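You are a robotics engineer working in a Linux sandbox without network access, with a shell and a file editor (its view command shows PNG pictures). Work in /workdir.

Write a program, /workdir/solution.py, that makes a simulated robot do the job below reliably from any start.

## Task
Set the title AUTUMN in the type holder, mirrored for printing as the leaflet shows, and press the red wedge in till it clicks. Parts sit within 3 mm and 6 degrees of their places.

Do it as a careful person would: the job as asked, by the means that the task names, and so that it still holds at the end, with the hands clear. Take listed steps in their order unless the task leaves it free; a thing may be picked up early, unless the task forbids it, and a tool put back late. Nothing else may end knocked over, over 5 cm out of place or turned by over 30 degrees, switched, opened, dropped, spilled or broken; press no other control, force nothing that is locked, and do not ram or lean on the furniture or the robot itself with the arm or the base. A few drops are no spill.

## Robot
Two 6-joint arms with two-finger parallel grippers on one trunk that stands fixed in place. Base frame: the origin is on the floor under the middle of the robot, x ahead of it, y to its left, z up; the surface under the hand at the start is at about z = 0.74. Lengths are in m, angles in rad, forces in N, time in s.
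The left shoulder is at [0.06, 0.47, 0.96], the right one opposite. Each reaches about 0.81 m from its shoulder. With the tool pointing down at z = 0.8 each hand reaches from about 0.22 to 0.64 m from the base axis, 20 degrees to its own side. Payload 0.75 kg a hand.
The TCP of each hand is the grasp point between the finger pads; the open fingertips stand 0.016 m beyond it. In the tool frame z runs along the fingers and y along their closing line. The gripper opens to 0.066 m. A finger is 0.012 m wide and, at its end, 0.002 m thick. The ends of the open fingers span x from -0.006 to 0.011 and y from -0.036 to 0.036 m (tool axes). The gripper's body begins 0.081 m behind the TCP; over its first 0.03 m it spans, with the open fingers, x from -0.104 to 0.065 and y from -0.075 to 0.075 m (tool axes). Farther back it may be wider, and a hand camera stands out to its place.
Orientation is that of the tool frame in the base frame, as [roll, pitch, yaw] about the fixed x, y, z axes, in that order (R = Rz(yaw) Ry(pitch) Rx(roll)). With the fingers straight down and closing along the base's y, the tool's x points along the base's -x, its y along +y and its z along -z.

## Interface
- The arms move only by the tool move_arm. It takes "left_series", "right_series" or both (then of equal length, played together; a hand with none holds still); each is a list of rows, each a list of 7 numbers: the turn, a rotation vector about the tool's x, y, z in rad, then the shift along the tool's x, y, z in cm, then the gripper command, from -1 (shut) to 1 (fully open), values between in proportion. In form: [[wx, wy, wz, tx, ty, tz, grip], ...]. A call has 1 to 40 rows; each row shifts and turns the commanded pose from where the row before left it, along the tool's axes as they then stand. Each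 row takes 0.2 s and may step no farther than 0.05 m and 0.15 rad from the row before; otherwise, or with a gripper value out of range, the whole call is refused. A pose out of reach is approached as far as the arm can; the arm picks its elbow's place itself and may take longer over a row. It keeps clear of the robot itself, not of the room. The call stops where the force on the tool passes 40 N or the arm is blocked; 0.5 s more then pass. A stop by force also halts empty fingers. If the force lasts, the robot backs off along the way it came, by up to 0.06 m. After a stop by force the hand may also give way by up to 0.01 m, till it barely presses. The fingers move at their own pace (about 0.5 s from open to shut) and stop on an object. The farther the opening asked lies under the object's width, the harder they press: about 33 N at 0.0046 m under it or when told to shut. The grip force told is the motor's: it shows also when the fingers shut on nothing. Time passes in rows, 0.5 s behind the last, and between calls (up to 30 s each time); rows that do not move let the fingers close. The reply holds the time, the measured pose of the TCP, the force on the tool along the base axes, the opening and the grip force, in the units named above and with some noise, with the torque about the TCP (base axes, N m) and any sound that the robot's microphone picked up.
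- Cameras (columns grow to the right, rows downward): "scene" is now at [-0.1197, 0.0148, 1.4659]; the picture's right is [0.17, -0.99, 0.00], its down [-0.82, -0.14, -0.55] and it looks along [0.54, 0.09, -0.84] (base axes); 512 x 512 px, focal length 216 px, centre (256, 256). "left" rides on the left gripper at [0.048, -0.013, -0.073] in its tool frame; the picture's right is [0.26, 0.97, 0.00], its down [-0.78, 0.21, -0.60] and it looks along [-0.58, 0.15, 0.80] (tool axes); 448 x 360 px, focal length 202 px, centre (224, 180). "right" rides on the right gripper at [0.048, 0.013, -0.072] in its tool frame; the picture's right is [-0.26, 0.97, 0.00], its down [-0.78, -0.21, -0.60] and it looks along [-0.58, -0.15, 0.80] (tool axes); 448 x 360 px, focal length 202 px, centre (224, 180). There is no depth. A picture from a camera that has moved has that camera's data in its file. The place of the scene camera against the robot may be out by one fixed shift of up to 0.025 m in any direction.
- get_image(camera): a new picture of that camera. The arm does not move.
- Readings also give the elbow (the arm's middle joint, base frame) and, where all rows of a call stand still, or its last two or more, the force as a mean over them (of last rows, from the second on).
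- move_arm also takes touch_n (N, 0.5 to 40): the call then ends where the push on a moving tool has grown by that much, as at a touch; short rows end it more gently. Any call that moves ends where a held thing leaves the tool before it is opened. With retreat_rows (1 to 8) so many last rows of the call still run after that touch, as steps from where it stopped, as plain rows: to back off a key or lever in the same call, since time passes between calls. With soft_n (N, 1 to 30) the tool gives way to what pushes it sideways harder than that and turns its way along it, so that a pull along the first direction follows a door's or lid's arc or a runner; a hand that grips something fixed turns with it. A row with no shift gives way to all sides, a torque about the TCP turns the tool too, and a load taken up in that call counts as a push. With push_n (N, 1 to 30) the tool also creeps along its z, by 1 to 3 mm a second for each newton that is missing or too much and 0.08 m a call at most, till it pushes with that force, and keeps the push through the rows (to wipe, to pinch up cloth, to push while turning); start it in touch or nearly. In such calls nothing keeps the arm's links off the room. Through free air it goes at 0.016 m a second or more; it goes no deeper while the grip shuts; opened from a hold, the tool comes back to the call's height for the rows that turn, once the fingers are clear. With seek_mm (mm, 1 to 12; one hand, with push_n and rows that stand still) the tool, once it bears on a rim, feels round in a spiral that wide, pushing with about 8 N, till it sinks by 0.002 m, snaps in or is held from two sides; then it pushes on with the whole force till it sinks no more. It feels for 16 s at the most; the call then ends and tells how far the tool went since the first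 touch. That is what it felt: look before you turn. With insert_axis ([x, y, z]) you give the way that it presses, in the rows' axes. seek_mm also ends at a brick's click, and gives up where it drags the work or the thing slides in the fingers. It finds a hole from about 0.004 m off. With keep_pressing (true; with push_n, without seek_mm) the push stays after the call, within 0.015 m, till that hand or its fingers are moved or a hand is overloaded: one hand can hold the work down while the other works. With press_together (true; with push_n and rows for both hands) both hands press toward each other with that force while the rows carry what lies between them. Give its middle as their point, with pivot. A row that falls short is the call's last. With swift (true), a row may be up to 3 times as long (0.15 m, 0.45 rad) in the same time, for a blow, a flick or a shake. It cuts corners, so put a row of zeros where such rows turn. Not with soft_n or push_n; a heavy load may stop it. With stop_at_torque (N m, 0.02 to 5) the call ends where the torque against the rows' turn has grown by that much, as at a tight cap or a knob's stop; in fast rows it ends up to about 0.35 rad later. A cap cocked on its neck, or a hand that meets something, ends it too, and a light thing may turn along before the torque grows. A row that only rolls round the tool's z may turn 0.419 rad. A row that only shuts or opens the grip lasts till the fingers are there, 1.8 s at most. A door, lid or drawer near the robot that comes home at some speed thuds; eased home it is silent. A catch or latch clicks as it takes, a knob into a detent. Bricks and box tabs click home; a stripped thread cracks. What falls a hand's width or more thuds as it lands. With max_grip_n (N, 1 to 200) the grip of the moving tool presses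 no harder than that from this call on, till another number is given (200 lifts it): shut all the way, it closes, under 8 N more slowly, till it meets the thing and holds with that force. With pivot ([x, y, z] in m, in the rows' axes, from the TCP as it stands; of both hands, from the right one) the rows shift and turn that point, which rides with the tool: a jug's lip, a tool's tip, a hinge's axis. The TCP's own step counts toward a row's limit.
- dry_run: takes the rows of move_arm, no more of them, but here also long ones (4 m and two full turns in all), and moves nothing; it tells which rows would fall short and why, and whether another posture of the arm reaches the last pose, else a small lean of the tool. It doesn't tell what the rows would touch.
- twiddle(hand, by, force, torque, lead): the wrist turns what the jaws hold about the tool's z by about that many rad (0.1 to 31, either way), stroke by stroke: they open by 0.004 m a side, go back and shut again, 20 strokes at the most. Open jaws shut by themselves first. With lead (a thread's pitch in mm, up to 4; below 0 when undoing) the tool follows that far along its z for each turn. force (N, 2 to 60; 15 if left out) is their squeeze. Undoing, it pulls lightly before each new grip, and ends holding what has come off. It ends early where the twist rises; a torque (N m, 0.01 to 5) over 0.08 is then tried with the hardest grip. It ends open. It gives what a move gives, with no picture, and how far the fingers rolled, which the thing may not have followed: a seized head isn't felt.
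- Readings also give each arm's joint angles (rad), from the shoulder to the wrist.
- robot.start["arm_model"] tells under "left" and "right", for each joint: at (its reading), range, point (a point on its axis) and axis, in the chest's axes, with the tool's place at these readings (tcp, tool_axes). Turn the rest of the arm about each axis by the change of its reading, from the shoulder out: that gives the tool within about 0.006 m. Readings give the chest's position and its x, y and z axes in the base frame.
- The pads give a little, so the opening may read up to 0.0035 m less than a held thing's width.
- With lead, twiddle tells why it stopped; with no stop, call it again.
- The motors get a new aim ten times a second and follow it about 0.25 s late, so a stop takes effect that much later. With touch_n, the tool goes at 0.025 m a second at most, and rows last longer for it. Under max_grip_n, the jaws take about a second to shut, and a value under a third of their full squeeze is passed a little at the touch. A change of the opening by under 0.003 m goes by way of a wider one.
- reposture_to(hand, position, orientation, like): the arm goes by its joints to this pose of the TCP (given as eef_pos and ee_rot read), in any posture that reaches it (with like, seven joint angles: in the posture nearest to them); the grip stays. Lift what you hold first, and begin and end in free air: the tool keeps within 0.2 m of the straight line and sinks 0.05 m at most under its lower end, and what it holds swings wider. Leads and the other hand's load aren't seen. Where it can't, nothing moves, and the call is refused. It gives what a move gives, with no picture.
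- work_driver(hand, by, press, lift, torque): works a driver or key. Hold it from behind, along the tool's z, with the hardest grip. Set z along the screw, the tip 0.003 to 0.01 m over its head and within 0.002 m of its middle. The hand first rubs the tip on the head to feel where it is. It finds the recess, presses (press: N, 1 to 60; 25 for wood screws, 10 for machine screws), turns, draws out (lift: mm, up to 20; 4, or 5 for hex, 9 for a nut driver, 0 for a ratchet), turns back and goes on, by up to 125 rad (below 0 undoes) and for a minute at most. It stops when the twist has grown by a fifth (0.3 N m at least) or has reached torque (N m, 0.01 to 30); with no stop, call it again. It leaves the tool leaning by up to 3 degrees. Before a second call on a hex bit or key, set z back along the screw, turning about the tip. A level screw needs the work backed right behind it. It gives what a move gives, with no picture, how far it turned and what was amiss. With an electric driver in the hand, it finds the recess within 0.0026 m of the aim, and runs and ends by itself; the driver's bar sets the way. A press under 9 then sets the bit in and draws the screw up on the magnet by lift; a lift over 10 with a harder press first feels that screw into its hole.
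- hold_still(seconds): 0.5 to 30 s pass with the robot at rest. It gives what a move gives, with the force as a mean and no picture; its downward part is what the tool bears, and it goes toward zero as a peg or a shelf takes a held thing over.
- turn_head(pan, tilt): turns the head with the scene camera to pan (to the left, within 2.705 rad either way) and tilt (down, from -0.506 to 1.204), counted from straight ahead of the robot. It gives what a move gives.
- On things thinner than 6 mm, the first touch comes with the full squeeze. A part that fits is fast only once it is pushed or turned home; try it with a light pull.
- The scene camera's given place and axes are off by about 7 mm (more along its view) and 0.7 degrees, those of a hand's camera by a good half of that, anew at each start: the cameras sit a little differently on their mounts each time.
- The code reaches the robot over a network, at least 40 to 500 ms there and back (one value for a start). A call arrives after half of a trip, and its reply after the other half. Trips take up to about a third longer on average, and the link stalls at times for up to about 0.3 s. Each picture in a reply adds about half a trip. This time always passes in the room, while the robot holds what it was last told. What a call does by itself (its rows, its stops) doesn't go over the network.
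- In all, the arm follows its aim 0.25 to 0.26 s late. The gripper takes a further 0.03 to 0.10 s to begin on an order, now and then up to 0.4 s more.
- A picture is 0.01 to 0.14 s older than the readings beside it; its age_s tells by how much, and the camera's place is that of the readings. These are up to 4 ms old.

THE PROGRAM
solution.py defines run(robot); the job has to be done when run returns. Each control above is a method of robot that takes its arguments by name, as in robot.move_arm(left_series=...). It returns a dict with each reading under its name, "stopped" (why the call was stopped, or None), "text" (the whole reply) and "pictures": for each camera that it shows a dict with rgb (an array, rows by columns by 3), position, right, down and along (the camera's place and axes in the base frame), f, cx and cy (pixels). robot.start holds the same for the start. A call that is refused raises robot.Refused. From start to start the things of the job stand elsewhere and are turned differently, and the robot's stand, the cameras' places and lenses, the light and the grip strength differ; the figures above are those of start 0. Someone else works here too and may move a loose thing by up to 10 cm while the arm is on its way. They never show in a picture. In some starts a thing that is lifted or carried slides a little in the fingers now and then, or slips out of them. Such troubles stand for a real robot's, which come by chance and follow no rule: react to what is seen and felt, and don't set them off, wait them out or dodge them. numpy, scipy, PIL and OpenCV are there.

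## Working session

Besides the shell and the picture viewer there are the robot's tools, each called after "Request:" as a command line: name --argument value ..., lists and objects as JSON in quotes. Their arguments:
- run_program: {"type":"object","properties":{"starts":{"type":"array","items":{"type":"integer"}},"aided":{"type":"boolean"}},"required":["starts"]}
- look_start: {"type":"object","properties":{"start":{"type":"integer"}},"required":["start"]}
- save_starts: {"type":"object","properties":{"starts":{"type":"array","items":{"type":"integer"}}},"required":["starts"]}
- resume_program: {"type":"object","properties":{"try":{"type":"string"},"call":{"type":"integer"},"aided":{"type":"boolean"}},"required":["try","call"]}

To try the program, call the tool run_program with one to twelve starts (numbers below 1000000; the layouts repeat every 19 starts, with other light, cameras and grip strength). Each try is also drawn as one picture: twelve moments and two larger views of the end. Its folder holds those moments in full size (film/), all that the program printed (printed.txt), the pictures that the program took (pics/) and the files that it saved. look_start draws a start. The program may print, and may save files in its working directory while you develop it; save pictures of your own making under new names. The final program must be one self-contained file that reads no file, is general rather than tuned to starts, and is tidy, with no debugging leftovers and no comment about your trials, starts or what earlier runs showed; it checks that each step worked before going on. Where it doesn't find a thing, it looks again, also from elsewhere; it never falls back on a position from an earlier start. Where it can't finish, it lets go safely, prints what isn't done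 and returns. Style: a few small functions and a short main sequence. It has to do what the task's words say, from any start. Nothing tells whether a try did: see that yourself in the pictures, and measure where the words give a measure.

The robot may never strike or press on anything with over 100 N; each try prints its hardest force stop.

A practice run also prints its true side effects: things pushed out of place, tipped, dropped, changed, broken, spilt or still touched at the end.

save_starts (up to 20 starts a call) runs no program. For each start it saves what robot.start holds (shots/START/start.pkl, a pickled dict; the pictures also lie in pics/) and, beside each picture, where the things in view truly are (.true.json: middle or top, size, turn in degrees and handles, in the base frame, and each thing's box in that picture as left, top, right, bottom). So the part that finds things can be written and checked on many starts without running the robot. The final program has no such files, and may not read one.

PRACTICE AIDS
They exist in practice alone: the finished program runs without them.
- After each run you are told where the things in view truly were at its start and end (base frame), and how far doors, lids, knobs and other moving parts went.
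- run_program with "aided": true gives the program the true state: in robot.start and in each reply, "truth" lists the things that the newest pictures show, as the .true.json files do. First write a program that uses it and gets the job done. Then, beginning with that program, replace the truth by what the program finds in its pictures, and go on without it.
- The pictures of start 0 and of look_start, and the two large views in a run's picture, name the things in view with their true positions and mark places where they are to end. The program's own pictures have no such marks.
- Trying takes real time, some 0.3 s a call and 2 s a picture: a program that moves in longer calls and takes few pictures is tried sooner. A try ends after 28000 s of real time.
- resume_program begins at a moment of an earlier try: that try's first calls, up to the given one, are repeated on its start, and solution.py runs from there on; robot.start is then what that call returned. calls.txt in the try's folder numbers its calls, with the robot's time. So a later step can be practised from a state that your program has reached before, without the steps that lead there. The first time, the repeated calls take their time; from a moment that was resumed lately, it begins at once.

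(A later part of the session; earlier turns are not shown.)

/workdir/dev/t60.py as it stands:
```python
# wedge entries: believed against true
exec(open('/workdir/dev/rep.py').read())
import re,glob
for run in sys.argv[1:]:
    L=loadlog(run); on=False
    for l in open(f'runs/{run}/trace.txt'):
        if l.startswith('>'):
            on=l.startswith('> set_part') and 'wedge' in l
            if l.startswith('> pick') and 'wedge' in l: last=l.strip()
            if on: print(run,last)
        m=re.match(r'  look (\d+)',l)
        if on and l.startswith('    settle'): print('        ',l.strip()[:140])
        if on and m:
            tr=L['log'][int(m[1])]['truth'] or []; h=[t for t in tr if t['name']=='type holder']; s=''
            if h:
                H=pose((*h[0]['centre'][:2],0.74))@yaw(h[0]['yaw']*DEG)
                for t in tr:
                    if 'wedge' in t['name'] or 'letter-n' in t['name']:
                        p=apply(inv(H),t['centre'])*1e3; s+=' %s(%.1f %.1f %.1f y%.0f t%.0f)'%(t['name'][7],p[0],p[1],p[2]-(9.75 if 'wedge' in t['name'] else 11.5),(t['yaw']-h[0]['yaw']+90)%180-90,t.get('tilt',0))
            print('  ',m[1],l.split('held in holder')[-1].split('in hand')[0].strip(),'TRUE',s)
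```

```bash
cd /workdir; python dev/t60.py 030_start655802 2>&1 | head -120
```

```text
030_start655802 > pick call 289  wedge left lean 40 open 46
030_start655802 > pick call 289  wedge left lean 40 open 46
         settle 3  from [-0.1 -1.7 7.6 -4.0 -0.3 0.5] to [1.4 0.6 0.7 -0.7 0.6 -1.1] F [-13.2   7.5   2. ]
   69 [-72.9 0.5 42.2 -1.2 -7.0 -1.2] TRUE  n(-54.1 0.2 14.5 y0 t0)  (-75.2 0.8 41.3 y-1 t1)
         settle 2  from [4.1 0.5 14.9 -1.2 -7.0 -1.2] to [-0.3 0.2 -0.6 0.5 -1.0 0.1] F [ 2.3 -2.1  1. ]
   70 [-76.9 0.3 27.2 0.3 -0.9 -0.1] TRUE  n(-54.1 0.2 14.5 y0 t0)  (-78.2 -0.5 26.3 y0 t6)
         settle 5  from [0.1 0.3 1.9 0.3 -0.9 -0.1] to [-0.1 0.1 -0.8 0.4 -0.5 -0.1] F [-0.4  0.6  4.3]
         settle 4 FAIL from [-0.1 0.1 5.2 0.4 -0.5 -0.1] to [2.5 1.7 4.0 0.7 -1.4 -0.0] F [-6.9  4.2 10.8]
   71 [-74.7 1.7 23.1 0.5 -1.4 0.0] TRUE  n(-54.1 0.2 14.5 y1 t0)  (-75.3 1.8 22.3 y0 t5)
         settle 2  from [3.6 2.3 -3.7 0.8 -1.3 -0.2] to [-0.3 0.1 0.5 0.0 -0.0 -0.2] F [ 14.1 -10.3  -6. ]
   72 [-78.1 -0.4 27.7 -0.2 0.2 -0.3] TRUE  n(-53.1 0.3 14.5 y1 t0)  (-78.2 -0.5 26.3 y0 t6)
         settle 3  from [-0.8 0.3 2.4 -0.2 0.2 -0.3] to [0.4 -0.0 0.2 0.1 -0.3 -0.1] F [ 7.8 -4.6 -3.9]
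         settle 4 FAIL from [0.1 -0.7 6.2 0.1 -0.3 -0.1] to [-0.8 -0.6 4.1 -0.5 -0.5 0.4] F [-8.6  6.1 13.3]
   73 [-77.8 -0.8 23.6 -0.7 -0.1 0.4] TRUE  n(-53.1 0.3 14.5 y1 t0)  (-78.1 -1.5 22.3 y1 t6)
         settle 2  from [-0.2 0.7 -3.5 -0.7 -0.3 0.6] to [1.0 -0.5 1.7 -1.1 -0.6 -0.1] F [-6.4  2.4 -1.5]
   74 [-88.5 -2.1 29.2 -1.2 -1.7 -0.2] TRUE  n(-53.1 0.3 14.5 y1 t0)  (-77.1 -1.4 28.3 y0 t5)
         settle 6 FAIL from [-11.5 -0.7 3.9 -1.2 -1.7 -0.2] to [-3.9 3.6 -0.4 0.6 -1.1 0.6] F [9.7 0.7 3.9]
         settle 3 FAIL from [-3.9 2.2 5.6 0.6 -1.1 0.6] to [-3.2 1.4 4.9 0.3 -1.6 0.5] F [-2.8 11.  13.2]
   75 [-72.4 -4.0 24.7 0.2 -1.9 2.1] TRUE  n(-51.2 0.5 14.5 y0 t1)  (-71.9 -4.3 23.3 y1 t5)
         settle 6 FAIL from [4.3 -4.7 -2.2 0.1 -1.9 1.7] to [-0.6 0.7 0.9 1.3 -0.2 0.1] F [-2.5  2.6  1.7]
   76 [-77.8 1.2 27.8 1.3 0.2 0.2] TRUE  n(-53.3 1.4 14.5 y-1 t0)  (-78.4 1.2 26.3 y0 t7)
         settle 6 FAIL from [0.0 0.4 2.5 1.3 0.2 0.2] to [0.5 0.1 -0.4 1.1 0.2 0.1] F [-5.4  3.8  3. ]
         settle 4 FAIL from [-0.3 0.9 5.6 1.1 0.2 0.1] to [0.6 1.3 3.4 1.2 -0.4 0.1] F [ 7.8 -2.4 11.9]
   77 [-76.6 0.9 22.6 1.2 0.2 0.1] TRUE  n(-53.3 0.4 14.5 y0 t0)  (-77.4 -0.1 21.3 y0 t7)
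         settle 6 FAIL from [0.5 2.7 -4.4 1.1 -0.1 -0.1] to [-0.9 0.4 -2.1 0.1 0.2 0.4] F [-6.2  3.4  1. ]
   78 [-77.9 0.9 25.2 -0.0 0.8 -0.4] TRUE  n(-54.1 0.2 14.5 y-1 t0)  (-78.3 1.5 24.3 y-1 t7)
         settle 6  from [-0.9 3.0 -0.1 -0.0 0.8 -0.4] to [0.5 -0.4 -0.3 -1.0 0.1 -0.3] F [-2.2  1.7  1.8]
         settle 4 FAIL from [0.5 -2.5 5.7 -1.0 0.1 -0.3] to [0.6 -0.9 4.8 -1.3 -0.3 0.2] F [-9.9  8.5 14.6]
   79 [-76.6 -0.2 24.0 -1.5 0.4 -0.1] TRUE  n(-54.1 0.2 14.5 y-1 t0)  (-77.2 0.6 22.3 y-1 t5)
         settle 4  from [0.5 -0.4 -3.1 -1.7 0.3 -0.0] to [0.5 -0.0 -0.4 -0.8 0.8 -0.4] F [15.4 -9.8 -5.5]
   80 [-76.1 -0.1 27.0 -0.8 1.5 -0.4] TRUE  n(-54.1 0.2 14.5 y-1 t0)  (-76.2 0.7 25.3 y-1 t6)
         settle 2  from [0.2 0.3 1.7 -0.8 1.5 -0.4] to [-0.3 0.0 -0.6 -0.7 1.4 -0.0] F [17.9 -9.7 -4.7]
         settle 4 FAIL from [0.4 -0.4 5.4 -0.7 1.4 -0.0] to [0.8 -0.5 4.5 -1.7 0.8 0.3] F [-12.3   9.6  10.5]
   81 [-76.7 -0.5 23.9 -1.8 1.9 0.3] TRUE  n(-54.1 0.2 14.5 y-1 t0)  (-77.2 -0.4 22.3 y0 t5)
         settle 6 FAIL from [1.8 -3.2 -2.8 -1.7 2.0 0.1] to [-0.0 -0.7 0.3 -1.4 1.4 -0.1] F [-7.5  3.8 -0.6]
   82 [-78.3 1.4 27.3 -1.4 2.4 -0.5] TRUE  n(-54.1 0.2 14.5 y-2 t0)  (-78.3 1.5 26.3 y-1 t5)
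         settle 6 FAIL from [-0.5 -0.3 2.0 -1.4 2.4 -0.5] to [-0.6 -0.4 -0.3 -1.1 2.2 0.2] F [ 6.2 -4.  -4.3]
         settle 4 FAIL from [-1.4 1.3 5.7 -1.1 2.2 0.2] to [-0.1 1.6 4.3 -1.2 1.4 0.1] F [-11.2   6.9   9.7]
   83 [-75.5 1.7 23.5 -1.4 -2.6 0.0] TRUE  n(-54.1 0.2 14.5 y-2 t0)  (-77.3 1.6 22.3 y0 t4)
030_start655802 > pick call 492  wedge left lean -40 open 46
030_start655802 > pick call 492  wedge left lean -40 open 46
         settle 1  from [1.0 -1.2 6.4 -0.2 0.1 -0.1] to [-0.1 0.3 0.8 0.2 0.3 0.3] F [ 2.9 -2.8  1.7]
   116 [-77.3 0.1 42.5 -0.0 0.2 0.2] TRUE  n(-54.1 0.2 14.5 y-2 t0)  (-77.2 -0.4 42.3 y-1 t1)
         settle 1  from [-0.3 0.1 15.2 -0.0 0.2 0.2] to [0.4 0.2 -0.0 0.1 0.1 -0.1] F [ 2.5 -1.5  2.6]
   117 [-77.1 0.1 27.2 0.1 0.2 -0.2] TRUE  n(-54.1 0.2 14.5 y-2 t0)  (-76.2 0.7 27.3 y-1 t1)
         settle 2  from [-0.1 0.1 1.9 0.1 0.2 -0.2] to [0.1 0.3 -0.5 0.0 0.0 0.2] F [ 1.2 -1.2  1.9]
         settle 4 FAIL from [0.1 0.3 5.5 0.0 0.0 0.2] to [-0.3 0.9 3.0 -0.3 -0.6 0.4] F [-0.9  1.6  9.6]
   118 [-77.1 0.8 22.3 -0.3 -0.6 0.3] TRUE  n(-54.2 1.2 14.5 y-2 t4)  (-77.2 0.6 22.3 y-1 t1)
         settle 6 FAIL from [2.9 3.0 -0.7 0.2 -0.9 0.1] to [-0.5 -1.2 -2.5 -0.6 -0.3 -0.1] F [ 9.3 -6.4 -3.9]
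   119 [-78.3 -2.0 25.0 -0.4 -0.5 -0.2] TRUE  n(-55.1 0.2 14.5 y1 t1)  (-78.1 -1.5 24.3 y-1 t1)
         settle 2  from [-1.0 -1.3 -0.3 -0.4 -0.5 -0.2] to [-0.5 0.4 -0.5 0.2 -1.1 0.4] F [16.9 -9.6 -4.9]
         settle 4 FAIL from [-0.8 -0.3 5.5 0.2 -1.1 0.4] to [-0.8 1.2 3.8 0.2 -1.7 0.6] F [ 3.5 -0.1  9.7]
   120 [-77.7 1.2 23.0 -0.3 2.4 1.0] TRUE  n(-54.2 1.2 14.5 y0 t3)  (-77.3 1.6 22.3 y-1 t1)
         settle 3  from [-0.6 2.3 -4.0 -0.5 2.6 0.8] to [0.8 -0.2 -0.2 -0.0 1.8 0.2] F [15.8 -8.2 -6.9]
   121 [-76.9 -1.2 26.6 0.2 0.7 0.1] TRUE  n(-54.2 1.2 14.5 y-2 t0)  (-76.1 -1.3 26.3 y-1 t1)
         settle 1  from [0.1 0.2 1.3 0.2 0.7 0.1] to [0.6 -0.1 0.8 0.3 0.7 0.0] F [ 17.8 -10.6  -6.1]
         settle 4 FAIL from [0.6 -1.5 6.8 0.3 0.7 0.0] to [-1.0 -1.2 3.8 -0.2 0.3 0.3] F [ 3.1 -0.1  9.1]
   122 [-77.5 -1.8 23.2 -0.3 -1.3 0.2] TRUE  n(-54.2 1.2 14.5 y-2 t1)  (-77.1 -1.4 23.3 y-1 t2)
         settle 3  from [-0.2 -3.4 -3.7 -0.6 -1.1 0.0] to [-0.6 0.5 0.3 0.3 -0.6 0.1] F [-7.5  3.5 -1. ]
   123 [-79.0 1.7 27.3 0.4 -0.9 0.0] TRUE  n(-54.2 1.2 14.5 y-1 t0)  (-78.3 1.5 27.3 y-1 t1)
         settle 6 FAIL from [-1.2 0.9 2.0 0.4 -0.9 0.0] to [-0.7 -0.8 -3.0 -0.3 -1.1 0.3] F [-2.3  1.4  0. ]
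         settle 4 FAIL from [-1.5 -0.0 3.0 -0.3 -1.1 0.3] to [-1.6 0.4 2.5 -0.5 -0.9 0.2] F [-13.2   8.6   7.4]
   124 [-78.6 0.2 22.1 -0.6 -1.7 -0.1] TRUE  n(-54.2 1.2 14.5 y-1 t1)  (-78.2 0.5 21.3 y-1 t1)
         settle 6  from [-1.3 2.4 -5.1 -0.6 -1.8 -0.2] to [0.3 0.6 -0.8 0.3 0.8 0.1] F [15.8 -9.7 -5.2]
   125 [-76.5 -1.4 26.4 0.6 -0.0 0.1] TRUE  n(-54.1 0.2 14.5 y-1 t0)  (-75.1 -1.2 25.3 y-1 t1)
         settle 3  from [0.5 0.7 1.1 0.6 -0.0 0.1] to [0.6 0.2 0.7 0.7 -0.2 -0.0] F [15.1 -7.6 -3.7]
         settle 4 FAIL from [0.6 -1.9 6.7 0.7 -0.2 -0.0] to [-0.8 -1.0 4.3 -0.2 -0.9 1.1] F [-5.9  4.7 12.2]
   126 [-77.6 -1.5 23.5 -0.2 -0.8 1.0] TRUE  n(-53.1 0.3 14.5 y-1 t1)  (-77.2 -0.4 22.3 y0 t1)
         settle 4  from [-1.0 -0.6 -3.4 -0.5 -0.6 1.2] to [0.3 -0.3 -0.0 1.4 -0.5 0.2] F [-1.5  0.5 -4.3]
   127 [-76.3 -0.0 26.7 1.3 -0.4 0.3] TRUE  n(-54.1 0.2 14.5 y0 t0)  (-75.2 0.8 26.3 y-1 t1)
         settle 6  from [-0.0 0.4 1.4 1.3 -0.4 0.3] to [-0.1 0.3 -0.8 0.9 -0.0 0.4] F [ 6.1 -2.5  3.5]
         settle 4 FAIL from [0.6 -0.1 5.2 0.9 -0.0 0.4] to [-2.2 0.6 2.3 0.4 -0.2 1.2] F [-9.   5.8  8. ]
   128 [-79.3 0.2 21.8 0.5 -0.5 1.0] TRUE  n(-53.1 0.3 14.5 y0 t0)  (-78.2 0.5 21.3 y0 t1)
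         settle 6  from [-1.4 -1.6 -5.4 0.5 -0.7 1.0] to [-0.8 -0.1 0.8 1.0 -0.7 0.2] F [ 5.4 -2.8 -2.8]
   129 [-78.5 1.3 28.0 1.1 -0.6 0.2] TRUE  n(-54.2 1.2 14.5 y-1 t0)  (-77.4 2.6 27.3 y-1 t1)
         settle 6  from [-0.7 -0.4 2.7 1.1 -0.6 0.2] to [0.3 0.2 0.6 0.9 -0.7 0.3] F [ 0.5 -0.2  2.6]
         settle 4 FAIL from [-0.5 1.9 6.6 0.9 -0.7 0.3] to [0.4 2.1 4.3 -0.0 -1.6 0.8] F [ 2.7  0.  13.9]
   130 [-76.8 1.9 23.7 -0.0 -1.4 0.8] TRUE  n(-54.2 1.2 14.5 y0 t0)  (-76.4 2.7 23.3 y0 t0)
030_start655802 > pick call 662  wedge left lean 40 open 46
030_start655802 > pick call 662  wedge left lean 40 open 46
         settle 1  from [1.2 5.3 19.4 -0.3 1.0 0.2] to [-1.4 -1.0 -1.4 -0.3 0.8 0.1] F [-2.3  1.2  2.6]
   155 [-77.9 -0.8 40.7 -0.4 0.4 -0.0] TRUE  n(-53.2 1.3 14.5 y0 t0)  (-77.2 -0.4 39.3 y0 t1)
         settle 1  from [-0.9 -0.8 13.4 -0.4 0.4 -0.0] to [-0.3 -0.5 0.6 0.1 -0.2 0.1] F [-0.6  0.4  3.4]
   156 [-77.3 -0.5 27.8 0.1 -0.2 0.1] TRUE  n(-53.2 1.3 14.5 y0 t0)  (-76.2 -0.3 26.3 y0 t2)
         settle 1  from [-0.3 -0.5 2.5 0.1 -0.2 0.1] to [-0.3 -0.2 0.0 0.4 -0.3 -0.1] F [-5.   2.5  4.7]
         settle 2 FAIL from [-0.3 -0.2 6.0 0.4 -0.3 -0.1] to [0.3 1.0 5.6 -0.1 -1.2 0.7] F [-9.   6.2 13.5]
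   157 [-76.9 0.6 25.1 -0.3 -1.2 0.6] TRUE  n(-53.2 1.3 14.5 y0 t0)  (-76.3 1.7 23.3 y0 t2)
         settle 6 FAIL from [0.8 1.5 -2.0 -0.9 -1.8 1.2] to [-1.3 1.5 -0.3 0.3 -0.5 -0.0] F [ 9.9 -5.5 -3.3]
   158 [-78.8 0.9 26.3 0.4 -0.6 -0.0] TRUE  n(-53.2 1.3 14.5 y0 t0)  (-78.3 1.5 24.3 y0 t2)
         settle 1  from [-1.5 1.6 1.0 0.4 -0.6 -0.0] to [-0.5 -0.3 0.1 -0.1 -0.2 0.2] F [ 5.  -2.8 -1.8]
         settle 3 FAIL from [-0.8 -1.0 6.1 -0.1 -0.2 0.2] to [0.2 -0.9 5.1 -0.9 -0.7 1.0] F [-1.6  3.7 12.9]
   159 [-76.9 -0.9 24.6 -1.1 -0.6 1.0] TRUE  n(-53.2 1.3 14.5 y0 t0)  (-76.2 -0.3 23.3 y1 t1)
         settle 5  from [-0.0 0.3 -2.5 -1.4 -0.7 1.4] to [-0.5 0.5 -0.9 -0.2 -0.7 -0.2] F [ 5.6 -2.8 -0.2]
   160 [-77.6 -0.6 26.3 -0.2 -0.7 -0.2] TRUE  n(-53.2 1.3 14.5 y0 t0)  (-77.2 -0.4 24.3 y-1 t2)
         settle 2  from [-0.6 0.8 1.0 -0.2 -0.7 -0.2] to [-0.2 -0.4 -0.3 -0.4 -0.3 0.0] F [-11.8   5.9   2.5]
         settle 3 FAIL from [-0.2 -1.8 5.7 -0.4 -0.3 0.0] to [1.8 -1.6 5.4 -1.0 -1.0 0.4] F [-5.6  4.9 13.1]
   161 [-75.2 -2.0 24.6 -1.1 -1.3 0.5] TRUE  n(-53.2 1.3 14.5 y0 t0)  (-75.1 -1.2 23.3 y0 t2)
         settle 6  from [2.5 -2.9 -2.5 -1.5 -1.3 1.0] to [0.5 0.6 1.0 0.1 0.2 -0.3] F [ 5.4 -3.9  1.3]
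   162 [-77.6 1.6 28.0 0.1 0.4 -0.3] TRUE  n(-53.2 1.3 14.5 y0 t0)  (-76.4 2.7 27.3 y-1 t2)
         settle 1  from [0.2 0.8 2.7 0.1 0.4 -0.3] to [-0.8 -0.4 -0.2 -0.1 0.5 -0.3] F [-1.4 -0.5  0.3]
         settle 4 FAIL from [-1.6 0.4 5.8 -0.1 0.5 -0.3] to [-0.8 2.4 4.2 -0.1 -0.5 -0.1] F [ 5.5 -1.6 14.2]
   163 [-77.7 2.1 23.6 -0.1 -0.6 -0.2] TRUE  n(-53.2 1.3 14.5 y0 t0)  (-77.4 2.6 22.3 y-1 t2)
         settle 6  from [-0.7 5.1 -2.3 0.2 -0.3 -0.4] to [-0.2 -0.1 0.2 -0.2 0.6 -0.1] F [11.7 -6.1 -2.2]
   164 [-77.1 -0.7 27.4 -0.3 0.8 -0.6] TRUE  n(-54.1 0.2 14.5 y0 t0)  (-76.1 -1.3 26.3 y-1 t2)
         settle 1  from [-0.1 1.4 2.1 -0.3 0.8 -0.6] to [-0.5 0.2 -0.4 -0.6 0.8 -0.3] F [ 8.1 -3.7 -2.1]
         settle 4 FAIL from [-0.5 -1.9 5.6 -0.6 0.8 -0.3] to [0.3 -1.5 4.9 -1.8 -0.4 0.8] F [-10.4   7.8  15.6]
   165 [-76.8 -1.8 24.2 -1.9 -0.1 0.6] TRUE  n(-54.1 0.2 14.5 y0 t0)  (-76.0 -2.3 23.3 y1 t1)
         settle 3  from [-0.3 -1.2 -2.8 -2.0 -0.1 0.7] to [-0.2 0.4 0.1 -0.4 -0.3 -0.2] F [ 2.  -1.5 -4.9]
   166 [-76.6 0.2 27.1 -0.5 -0.7 -0.3] TRUE  n(-54.1 0.2 14.5 y0 t0)  (-76.2 -0.3 26.3 y0 t2)
         settle 1  from [-0.3 0.6 1.8 -0.5 -0.7 -0.3] to [0.0 -0.2 0.4 -0.5 0.1 0.0] F [ 9.3 -3.8 -4.5]
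         settle 4 FAIL from [0.7 -0.6 6.4 -0.5 0.1 0.0] to [0.8 0.4 4.8 -1.1 -0.5 0.9] F [ 2.6  0.2 11.9]
   167 [-76.0 0.5 24.3 -1.1 -0.1 1.0] TRUE  n(-54.1 0.2 14.5 y0 t0)  (-75.2 -0.2 23.3 y1 t1)
         settle 4  from [1.7 -1.5 -2.9 -1.5 -0.3 1.3] to [0.4 0.5 1.2 0.5 0.5 0.1] F [12.9 -6.9 -3.2]
   168 [-77.6 2.3 28.2 0.5 0.5 0.1] TRUE  n(-54.1 0.2 14.5 y0 t0)  (-77.3 1.6 27.3 y0 t2)
         settle 4  from [0.2 0.6 2.9 0.5 0.5 0.1] to [-0.5 -0.4 0.5 0.7 0.4 0.1] F [ 2.4 -2.  -3.3]
         settle 4 FAIL from [-1.3 1.3 6.5 0.7 0.4 0.1] to [-1.4 2.6 4.0 1.1 0.0 0.1] F [-1.6  1.4 10.4]
   169 [-78.3 2.5 23.2 1.1 0.2 -0.1] TRUE  n(-54.1 0.2 14.5 y0 t0)  (-77.3 1.6 22.3 y0 t3)
030_start655802 > pick call 832  wedge left lean 35 open 46
030_start655802 > pick call 832  wedge left lean 35 open 46
         settle 1  from [1.9 -3.5 4.6 -2.0 -4.1 -1.1] to [1.7 -0.4 -1.6 0.5 -0.8 0.0] F [ 19.8 -11.9  -4.6]
```

```bash
cd /workdir; cat src/p7*.py src/p8*.py; cat dev/m_drop.py; cat dev/lib.py; grep -n "look 11[5-9]\|look 12[0-9]" runs/030_start655802/trace.txt | cut -c1-150; head -5 runs/030_start655802/calls.txt; sed -n 505,530p runs/030_start655802/calls.txt | cut -c1-200; tail -20 runs/030_start655802/trace.txt
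```

```text
# ---------------------------------------------------------------- free space

MAP_CORNER, MAP_SIZE = np.array([0.0, -0.7]), (1400, 800)    # cells of 1 mm; rows run along y
CLUTTER_HEIGHT, WALL_HEIGHT, LEAFLET_SLOPE = 0.075, 1.0, np.tan(26 * DEG)
ROBOT_FRONT, ROBOT_HEIGHT = 0.2, 0.095                       # the plate that the robot stands on


def cells(points):
    """Column and row on the table's map."""
    return np.clip(np.round((points[..., :2] - MAP_CORNER) / MM).astype(np.int32), 0, np.array(MAP_SIZE[::-1]) - 1)


def at(table_map, points):
    column, row = cells(np.asarray(points)).T
    return table_map[row, column]


def onto_table(view, camera, image):
    """An image laid onto the table's map; zero where the camera doesn't see the table."""
    to_camera = inv(camera) @ np.array([[MM, 0, MAP_CORNER[0]], [0, MM, MAP_CORNER[1]], [0, 0, TABLE], [0, 0, 1]])
    lens = np.array([[view.focal, 0, view.centre[0]], [0, view.focal, view.centre[1]], [0, 0, 1]])
    laid = cv2.warpPerspective(image.astype(np.float32), lens @ to_camera[:3], MAP_SIZE[::-1], flags=cv2.WARP_INVERSE_MAP | cv2.INTER_LINEAR)
    depth = to_camera[2, 0] * np.arange(MAP_SIZE[1]) + to_camera[2, 1] * np.arange(MAP_SIZE[0])[:, None] + to_camera[2, 2]
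    return laid * ((depth > 0.03) & (depth < 0.5))


class Table:
    """Maps of the table: its extent, where it was seen bare, where there is room for a part, and how high the leaflet stands."""

    def __init__(self):
        self.extent, self.bare, self.roomy = np.zeros((3, *MAP_SIZE), np.uint8)
        self.leaflet = np.zeros(MAP_SIZE, np.float32)

    def find_leaflet(self, shots, holder):
        """Finds the line behind the holder that best parts the grey table from the cream paper."""
        column, row = cells(holder)
        cream = np.full(MAP_SIZE, 0.05)
        for view, camera in shots:
            bare, warmth = onto_table(view, camera, view.bare) > 0.9, onto_table(view, camera, view.warmth)
            grey = warmth[:, :column + 30][bare[:, :column + 30]]
            if len(grey) > 1000:
                cream += bare * np.clip((warmth - np.median(grey)) / 0.022 - 1, -1, 1)
        behind = cream[:, column + 260::-1].cumsum(1)[:, ::-1]
        lines, rows = grid(column + np.arange(30, 230), np.arange(-0.1, 0.105, 0.01)), np.arange(-130, 131, 2)
        foot, slant = lines[behind[row + rows, np.round(lines[:, :1] + lines[:, 1:] * rows).astype(int)].sum(1).argmax()]
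        beyond = np.arange(MAP_SIZE[1]) - foot - slant * (np.arange(MAP_SIZE[0])[:, None] - row)
        self.leaflet = np.maximum(beyond * MM / LEAFLET_SLOPE, 0).astype(np.float32)

    def add(self, view, camera, things, known):
        """Enters what a picture shows. Known things, and the pixels that they cover, count as bare table."""
        laid = (onto_table(view, camera, view.bare) > 0.5).astype(np.uint8)
        for thing in things:
            draw_hull(laid, apply(thing.pose(), thing.shape.corners), 1, 8)
        self.bare |= laid | (onto_table(view, camera, known) > 0.5)
        self.roomy |= (cv2.distanceTransform(laid, cv2.DIST_L2, 3) > 24) & (self.leaflet == 0)

    def mark_out(self):
        """Takes the room seen so far for the table's extent. To the right it goes on out of sight; to the left a wall joins the leaflet."""
        if not self.roomy.any():
            raise Setback("the table isn't to be seen")
        seen = cv2.findNonZero(self.roomy)
        cv2.fillConvexPoly(self.extent, cv2.convexHull(np.vstack([seen, seen * np.int32([1, 0])])), 1)
        beside = self.leaflet[seen[..., 1].max() + 15:]
        beside[beside > 0] = WALL_HEIGHT

    def clutter(self):
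        """Where something unknown stands, or may stand."""
        return cv2.morphologyEx(self.extent & ~self.bare, cv2.MORPH_OPEN, np.ones((13, 13)))

    def heights(self, things):
        """A map of how high things stand over the table."""
        heights = np.zeros(MAP_SIZE, np.float32)
        heights[:, :round(ROBOT_FRONT / MM)] = ROBOT_HEIGHT
        for corners in sorted((corners for thing in things for corners in thing.solids()), key=lambda corners: corners[:, 2].max()):
            draw_hull(heights, corners, corners[:, 2].max() - TABLE, 2)
        return np.maximum(np.maximum(heights, self.leaflet), cv2.dilate(self.clutter(), np.ones((17, 17))) * np.float32(CLUTTER_HEIGHT))


def draw_hull(table_map, points, value, margin):
    hull = cv2.convexHull(cells(points))
    cv2.fillConvexPoly(table_map, hull, value)
    cv2.polylines(table_map, [hull], True, value, 2 * margin)


FINGER_SECTIONS = [(16, -3.5, 7.5, 3), (8, -6, 9, 6.5), (0, -9, 11, 10), (-12, -13, 13, 15), (-30, -19, 17, 25), (-55, -28, 24, 40)]
FINGER = np.vstack([grid(np.linspace(back, front, 4), (0, thick), [z]) for z, back, front, thick in FINGER_SECTIONS])
HAND_BODY = MM * np.vstack([grid((-30, 0, 30), np.linspace(-75, 75, 9), (-81, -111)),      # the fingers' rail
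                            grid((45, 68), (-30, 0, 30), (-70, -111)),                     # the camera
                            grid([-104], (-24, 0, 24), (-92, -115)), grid([-65], (-24, 0, 24), [-81]),
                            grid((-40, 0, 40), (-45, 0, 45), (-150, -200, -240))])         # the wrist


def hand_points(opening, tips=True):
    """Points on the hand's outside, in the tool's frame."""
    finger = FINGER if tips else FINGER[FINGER[:, 2] < -20]
    return np.vstack([HAND_BODY] + [finger_points(finger, opening, s) * MM for s in (-1, 1)])


def clearance(heights, T, points):
    """How high these points of the tool stay over whatever is under them."""
    points = apply(T, points)
    return (points[:, 2] - TABLE - at(heights, points)).min()


# ---------------------------------------------------------------- getting about and looking

def pointing(position, turn, lean):
    """The tool pointing down, turned about the vertical; a positive lean swings its tip toward the camera's side."""
    return pose(position) @ yaw(turn) @ pitch(np.pi + lean)


HOVER = 0.032
STEEP, SLANT = (0, -0.064, 0.147), (0, -0.015, 0.165)    # where a camera has the point that it looks at
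PARKING = {side: pointing((0.27, -0.36 * s, TABLE + 0.22), 0, 0) for side, s in SIGN.items()}


def travel(world, arm, target, opening=None):
    """Takes a hand to a pose by the lowest way that is clear, with the other hand parked."""
    for other in world.arms:
        if other is not arm and not other.parked and target is not PARKING[arm.side]:
            park(world, other)
    world.active, arm.parked = arm, False
    heights, points = world.heights(), hand_points(max(arm.opening, opening or 0))
    for thing in world.held(arm):
        points = np.vstack([points, apply(thing.local(), thing.shape.corners)])
    ways = []
    for rise in (0, 0.015, 0.03, 0.05, 0.08, 0.12, 0.17):
        over, back = up(min(rise, 0.03)), pose((-0.3 * max(rise - 0.03, 0), 0, rise))
        way = [arm.angles(T) for T in (over @ arm.pose(), back @ arm.pose(), back @ target, over @ target, target)]
        room = min(clearance(heights, arm.pose(q), points) for q in np.linspace(*way[1:3], int(norm(way[2] - way[1]) / 0.03) + 2))
        if rise == 0 or min(arm.reserve(back @ arm.pose()), arm.reserve(back @ target)) > -0.02:
            ways.append((min(room, 0.012) - rise / 100, way))
        if room > 0.012:
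            break
    if opening and not world.held(arm):
        arm.grip = min(opening / 0.033 - 1, 1.0)
    arm.follow(max(ways, key=lambda entry: entry[0])[1])
    if norm(gap(arm.pose(), target)[:3]) > 0.018:
        arm.follow([arm.angles(target)])


def lift(arm, height=HOVER):
    arm.follow([arm.angles(up(height) @ arm.pose())], pace=0.015)


def park(world, arm):
    travel(world, arm, PARKING[arm.side])
    arm.parked = True


def look_at(world, point, vary=0, side=None):
    """Takes a picture of a point from above, from the handiest place (vary > 0 gives others), or aslant from a given side."""
    heights, choices = world.heights(), []
    turns, leans, aim = (range(0, 360, 30), (0, 15, 30), STEEP) if side is None else ((side - 25, side, side + 25), (0, -10), SLANT)
    for arm, turn, lean in itertools.product(world.arms, turns, leans):
        T = pointing((0, 0, 0), turn * DEG, lean * DEG)
        T[:3, 3] = np.r_[point[:2], TABLE] - apply(T @ arm.mount(), aim)
        overhang = apply(T, (0, 0, -HAND))[0] - point[0]
        if arm.reserve(T) > 0.05 and clearance(heights, T, hand_points(0.066)) > 0.025 and (overhang < 0 or side is not None):
            choices.append((norm(arm.angles(T) - arm.q) + 2 * (arm is not world.active), arm, T))
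    if choices:
        _, arm, T = sorted(choices, key=lambda choice: choice[0])[4 * vary % len(choices)]
        travel(world, arm, T, 0.066)
        return world.look(arm)


Shot = namedtuple("Shot", "view arm q opening")


def overview(world, arm, vary):
    """Takes pictures of one half of the table from well above it; vary (-1 to 1) shifts the places."""
    shots, s = [], SIGN[arm.side]
    for x, turn, lean, opening in ((0.3, -10, 3, 0.066), (0.37, 10, -8, 0.05), (0.41, -5, -22, 0.066)):
        place = (x - 0.015 * abs(vary), -s * (0.13 - 0.03 * vary), TABLE + 0.19 + 0.03 * abs(vary))
        travel(world, arm, pointing(place, s * (turn + 10 * vary) * DEG, lean * DEG), opening)
        shots.append(Shot(world.photo(arm), arm, arm.q, arm.opening))
    # The fingers are the one thing that is dark in the same place in both wide-open pictures.
    both = copy.copy(shots[0].view)
    both.rgb = np.maximum(shots[0].view.rgb, shots[-1].view.rgb)
    world.measure_fingers(both, arm)
    return shots


def replay(world, shots):
    """Gives each shot's view and arm, with the arm taken as standing where it then stood."""
    now = [(arm, arm.q, arm.opening) for arm in world.arms]
    try:
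        for view, arm, q, opening in shots:
            arm.stand(q, opening)
            yield view, arm
    finally:
        for arm, q, opening in now:
            arm.stand(q, opening)


def survey(world):
    """Finds afresh the holder, the leaflet behind it, the parts, and whatever else stands on the table."""
    vary = (0, 1, -1)[world.setbacks % 3]
    shots = [shot for arm in sorted(world.arms, key=lambda arm: arm is not world.active) for shot in overview(world, arm, vary)]
    world.forget()
    for view, arm in replay(world, shots):
        world.mask_fingers(view, arm)
        world.level(view, arm)
    if not any([world.find_holder(view, arm) for view, arm in replay(world, shots)]):
        raise Setback("the holder isn't to be seen")
    world.anchor()
    world.table.find_leaflet([(view, arm.camera()) for view, arm in replay(world, shots)], world.holder.pose()[:3, 3])
    for view, arm in replay(world, shots):
        world.study(view, arm)
    world.table.mark_out()


def find_stray(world, view, kind, place):
    """If a picture shows a part that has fallen over or lies on the holder, looks at it from all sides to learn how it lies."""
    shape, sights, guesses = SHAPES[kind], [world.sight(view, world.active)], world.stray_guesses(view, world.active, kind, place)
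    if not guesses:
        return
    place = apply(guesses[0], shape.corners.mean(0))
    for side in (0, 90, 180, 270):
        if view := look_at(world, place, side=side):
            sights.append(world.sight(view, world.active))
            guesses += world.stray_guesses(view, world.active, kind, place)
    score, T, doubt = which_way_up(sights, shape, guesses)
    if score > 6 and all(norm(other.pose()[:2, 3] - place[:2]) > 0.02 for other in world.loose()):
        part = Thing(world.belief, kind, T)
        part.put(T, doubt)
        part.clarity = CLEAR
        world.parts.append(part)
        look_at(world, place)


def search(world, kind):
    """Looks closely where a part was last, and at whatever is unread or was read from afar, till one more such part is found."""
    places = [] if world.last_place is None else [world.last_place, world.holder.pose()[:3, 3]]
    places += [MAP_CORNER + middle * MM for middle, area in blobs(world.table.clutter()) if area < 2500]
    places += [part.pose()[:2, 3] for part in sorted(world.loose(), key=lambda part: part.clarity) if part.clarity < 1000]
    known = len(world.loose(kind))
    for place in places:
        view = look_at(world, place, world.setbacks)
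        if view and len(world.loose(kind)) <= known:
            find_stray(world, view, kind, place)
        if len(world.loose(kind)) > known:
            return
    raise Setback(f"the {kind} isn't to be seen")




# ======================================================== development: lets parts fall on purpose to try the recovery
_carry=carry; DROPS=dict(done=set(),rng=None)
def carry(world,part,T):
    arm=part.parent; index=len(world.row())
    if DROPS['rng'] is None: DROPS['rng']=np.random.default_rng(int(abs(world.robot.start['left_eef_pos'][0])*1e5))
    rng=DROPS['rng']
    DROPS.setdefault("which",(int(rng.integers(0,6)),6))
    if index in DROPS["done"] or index not in DROPS["which"]: return _carry(world,part,T)
    DROPS['done'].add(index)
    over_holder=norm(T[:2,3]-world.holder.pose()[:2,3])<0.085 and rng.random()<0.5
    if not over_holder:
        value,_,spot=plan_relay(world,part,[(1,part.grip)],[])
        T=up(0.045)@spot
        best=None
        for ang in rng.permutation([-55,-45,45,55]):
            T2=T@pose((0,0,0.012))@pitch(ang*DEG)@pose((0,0,-0.012)); tool=T2@inv(part.local())
            if arm.reserve(tool)>0.05 and clearance(world.heights(),tool,hand_points(0.05))>0.01: best=T2; break
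        T=best if best is not None else T
    else:
        T=T@pose(np.r_[rng.normal(0,0.005,2),0])@yaw(rng.normal(0,10)*DEG)
    travel(world,arm,T@inv(part.local()))
    print('DROP',part.kind,'holder' if over_holder else 'table')
    arm.set_opening(0.05); lift(arm,0.01); arm.set_opening(0)
    raise Setback('let fall')
import sys,glob,pickle,time
sys.path.insert(0,'/workdir/dev')
from sheet import *
for f in sorted(glob.glob('/workdir/src/p*.py')): exec(compile(open(f).read(),f,'exec'))
np.set_printoptions(suppress=True,linewidth=200,precision=3)
class FakeRobot:
    def __init__(s,start): s.start=start
def draw(w,arm,view,rgb,s=2):
    o=cv2.resize(np.ascontiguousarray((255*(rgb/255.)**0.7).astype(np.uint8)),None,fx=s,fy=s,interpolation=cv2.INTER_CUBIC)
    c,_=cv2.findContours(cv2.resize(view.free,None,fx=s,fy=s,interpolation=0),cv2.RETR_LIST,cv2.CHAIN_APPROX_SIMPLE); cv2.drawContours(o,c,-1,(0,0,255),1)
    for t in w.things():
        T=inv(arm.camera())@t.pose()
        e,ol=visible_edges(view,t.shape,T,w.blockers(arm,t),t.parent is not arm)
        for p in view.project(apply(T,e[:,:2].mean(1))): cv2.circle(o,tuple(int(x) for x in ((p+.5)*s-.5)*16),16,(0,255,0) if t.seen else (255,0,255),-1,cv2.LINE_AA,4)
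        if len(e):
            p=view.project(T[:3,3])*s; f=getattr(t,'fit',None)
            cv2.putText(o,t.kind+(' %.2f'%f.matched if f else ''),(int(p[0])+20,int(p[1])-20),0,0.6,(255,255,0),2)
    return o
def report(w,truth):
    for t in w.things():
        T=t.pose(); nm='type holder' if t.kind=='holder' else 'locking wedge' if t.kind=='wedge' else f'letter-{t.kind.lower()} type block'
        c=[x for x in truth if x['name']==nm]
        if not c: print('  ',t.kind,T[:3,3],'not in truth'); continue
        c=min(c,key=lambda x:norm(T[:2,3]-x['centre'][:2])); a=(np.degrees(np.arctan2(T[1,0],T[0,0]))-c['yaw']+180)%360-180
        print('  ',t.kind,T[:3,3],'err mm',((T[:2,3]-c['centre'][:2])*1e3).round(1),'deg %.1f'%a,'clar %d'%t.clarity)
680:  look 115 call 501 l 0.6s N+0.73/34 U+0.74/27 T-0.87/8 A+0.83/30 V+0.98/62 W+0.90/93 wedge+0.92/36 holder+0.81/113 jump [2.3 0.6 0.8 0.3 0.1 0.1]
684:  look 116 call 503 l 0.5s N+0.83/25 U+0.77/27 U+0.85/15 T+0.68/27 A+0.76/30 V+0.92/62 W+0.87/93 wedge+1.00/36 holder+0.80/122 jump [0.3 0.1 0.3 0
687:  look 117 call 505 l 0.7s N-0.82/26 U+0.72/19 M+0.79/47 U+0.78/37 T+0.83/23 A-0.47/31 V+0.87/56 W+0.91/73 wedge+0.94/35 holder+0.74/102 jump [0.3
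696:  look 118 call 512 l 0.8s N+0.72/35 U+0.84/13 M+0.89/54 U+0.91/34 T+0.77/23 A+0.80/30 V+0.90/53 W+0.85/66 wedge+0.63/30 holder+0.73/80 jump [-0.0
704:  look 119 call 520 l 0.6s N+0.70/14 U+0.86/15 M+0.69/56 U+0.94/39 T+0.87/24 A+0.63/34 V+0.91/60 W+0.92/75 wedge+1.00/27 holder+0.72/77 jump [0.3 
713:!! find_in_hand look 120 wedge True [-0.3 0.3 0.2 -0.2 4.4 0.4]
714:  look 120 call 527 l 1.1s N+0.66/30 U+1.00/14 M+0.63/50 U+0.81/33 T+0.82/22 A-0.57/31 V+0.89/53 W+0.80/70 wedge+0.85/24 holder+0.65/82 jump [0.2 
719:  look 121 call 532 l 0.6s N-0.02/11 U+1.00/15 M+0.71/41 U+0.89/38 T+0.80/25 A+0.78/32 V+0.92/58 W+0.89/79 wedge+1.00/34 holder+0.69/81 jump [0.7 
727:  look 122 call 538 l 0.8s N+0.70/26 U+0.93/15 M+0.63/50 U+0.80/37 T+0.88/25 A+0.63/34 V+0.91/58 W+0.82/74 wedge+0.93/27 holder+0.68/78 jump [-0.1
732:  look 123 call 543 l 0.6s N-0.34/22 U-1.00/12 M+0.77/38 U+0.91/34 T+0.83/23 A+0.64/31 V+0.91/56 W+0.90/76 wedge+1.00/34 holder+0.70/95 jump [0.5 
745:  look 124 call 554 l 0.6s N+0.63/33 U+0.75/21 M+0.71/39 U+0.84/34 T+0.83/23 A+0.62/32 V+0.92/56 W+0.86/73 wedge+0.87/26 holder+0.74/78 jump [-0.1
753:  look 125 call 562 l 0.7s N-0.25/18 U+0.76/14 M+0.74/44 U+0.78/42 T+0.79/24 A-0.58/32 V+0.87/56 W+0.89/70 wedge+1.00/33 holder+0.76/84 jump [0.4 
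763:  look 126 call 570 l 0.5s N+0.74/35 U+1.00/15 M+0.76/43 U+0.89/37 T+0.80/25 A+0.80/31 V+0.89/54 W+0.88/72 wedge+0.88/29 holder+0.69/78 jump [-0.1
769:  look 127 call 576 l 0.7s N-0.57/29 U-0.88/8 M+0.81/42 U+0.82/39 T+0.73/19 A+0.61/31 V+0.89/53 W+0.91/68 wedge+0.94/35 holder+0.67/86 jump [0.5 0
782:  look 128 call 587 l 0.6s N+0.75/38 U+0.93/14 M+0.71/52 U+0.90/34 T+0.70/23 A-0.58/31 V+0.89/53 W+0.88/60 wedge+0.87/26 holder+0.71/71 jump [-0.1
790:  look 129 call 595 l 0.6s N-0.00/8 U+1.00/15 M+0.65/39 U+0.78/36 T+0.84/25 A+0.63/31 V+0.88/54 W+0.89/73 wedge+0.93/35 holder+0.67/90 jump [0.1 -
1 4.8 s move_arm
2 7.4 s move_arm
3 7.4 s get_image
4 9.7 s move_arm
5 9.8 s get_image
505 949.8 s get_image
506 951.4 s move_arm
507 952.2 s move_arm
508 953.4 s move_arm
509 954.7 s move_arm
510 955.9 s move_arm
511 957.0 s move_arm
512 957.1 s get_image
513 959.7 s move_arm
514 961.3 s move_arm
515 962.5 s move_arm
516 963.7 s move_arm
517 964.9 s move_arm
518 966.1 s move_arm
519 967.2 s move_arm
520 967.3 s get_image
521 969.1 s move_arm
522 970.3 s move_arm
523 972.1 s move_arm
524 973.3 s move_arm
525 974.4 s move_arm
526 975.6 s move_arm
527 975.7 s get_image
528 978.6 s move_arm
529 980.0 s move_arm
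530 981.2 s move_arm
      follow ask [  19.6   99.4    5.9 -247.3   44.7  282.6] miss [-4.6 -3.1 -1.1 -5.8 -8.   3.3] play [ 2 12  5 -2  1  1]
      follow ask [  3.7   9.8  -8.6  36.2  26.8 -31.3] miss [-0.   0.   6.  -9.4  0.2  4.9] play [ 2 12 -9  2  1 -2]
    settle 2  from [-8.2 -1.5 25.1 -0.1 5.1 -0.8] to [-0.8 1.4 -0.7 0.3 -0.0 -0.3] F [-2.3  5.6  3.6]
      follow ask [  0.   21.7 -10.7 -12.9   0.   23.6] miss [  2.8  -7.5  -0.6  14.6  10.7 -15.8] play [ -1  12  -3 -16  -9   2]
    settle 1 FAIL from [-0.8 1.4 6.3 0.3 -0.0 -0.3] to [0.4 0.6 3.7 0.3 -0.4 0.3] F [-5.4  8.7 12.3]
      follow ask [  -0.   -94.8   14.8   97.3    5.9 -125.8] miss [  0.8  13.7 -11.5  11.6   4.    8.7] play [ -2 -12  15   1   1  -1]
      follow ask [ -633.5  -893.5   245.3  1438.1   506.4 -1885.2] miss [-17.5  -2.6 -17.1  23.2  15.4 -41.5] play [ -2 -12   3   1   1  -2]
Not done: still to be set: wedge; the wedge isn't pressed in.
   N [ 0.555 -0.007  0.756] yaw -95.0 clar 1066 in holder [-53.6 -0.4 15.8 -1.4 0.9 -0.4]
   U [ 0.548 -0.108  0.752] yaw -94.5 clar 1051 in holder [47.5 0.7 11.7 -0.3 -0.6 -0.0]
   M [ 0.554 -0.037  0.754] yaw -94.3 clar 1400 in holder [-24.3 0.3 14.3 -0.6 -0.5 0.2]
   U [ 0.551 -0.064  0.755] yaw -94.6 clar 1400 in holder [2.9 -0.5 15.4 -0.5 -1.1 -0.1]
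   T [ 0.549 -0.086  0.754] yaw -94.7 clar 1341 in holder [25.6 -0.0 14.1 -1.3 -1.3 -0.2]
   A [ 0.546 -0.131  0.754] yaw -94.5 clar 1400 in holder [70.7 0.2 13.8 -1.2 1.5 -0.0]
   V [ 0.44  -0.011  0.74 ] yaw -95.7 clar 757 
   W [ 0.386 -0.077  0.74 ] yaw -86.2 clar 883 
   holder [ 0.552 -0.061  0.74 ] yaw -94.5 clar 0 
  left joints [ 0.4 -0.1 -0.3 -1.9  0.3  3.6] base [3.6 -6.9 4.5 0.0 -0.0 -0.0] tool [1.0 0.3 -1.2 -0.1 0.1 -0.1] mount [-1.0 0.3 2.0 0.2 -0.9 1.3]
  right joints [-0.1  0.1 -0.  -0.7 -0.8 -2.7] base [5.1 -8.1 0.9 0.0 0.0 0.0] tool [0.3 -0.2 -0.2 0.1 -0.1 -0.0] mount [2.4 0.5 -3.7 -0.1 -0.0 0.0]
latched False row AUTUMN done: calls 1135 looks 255 real 2870s
```

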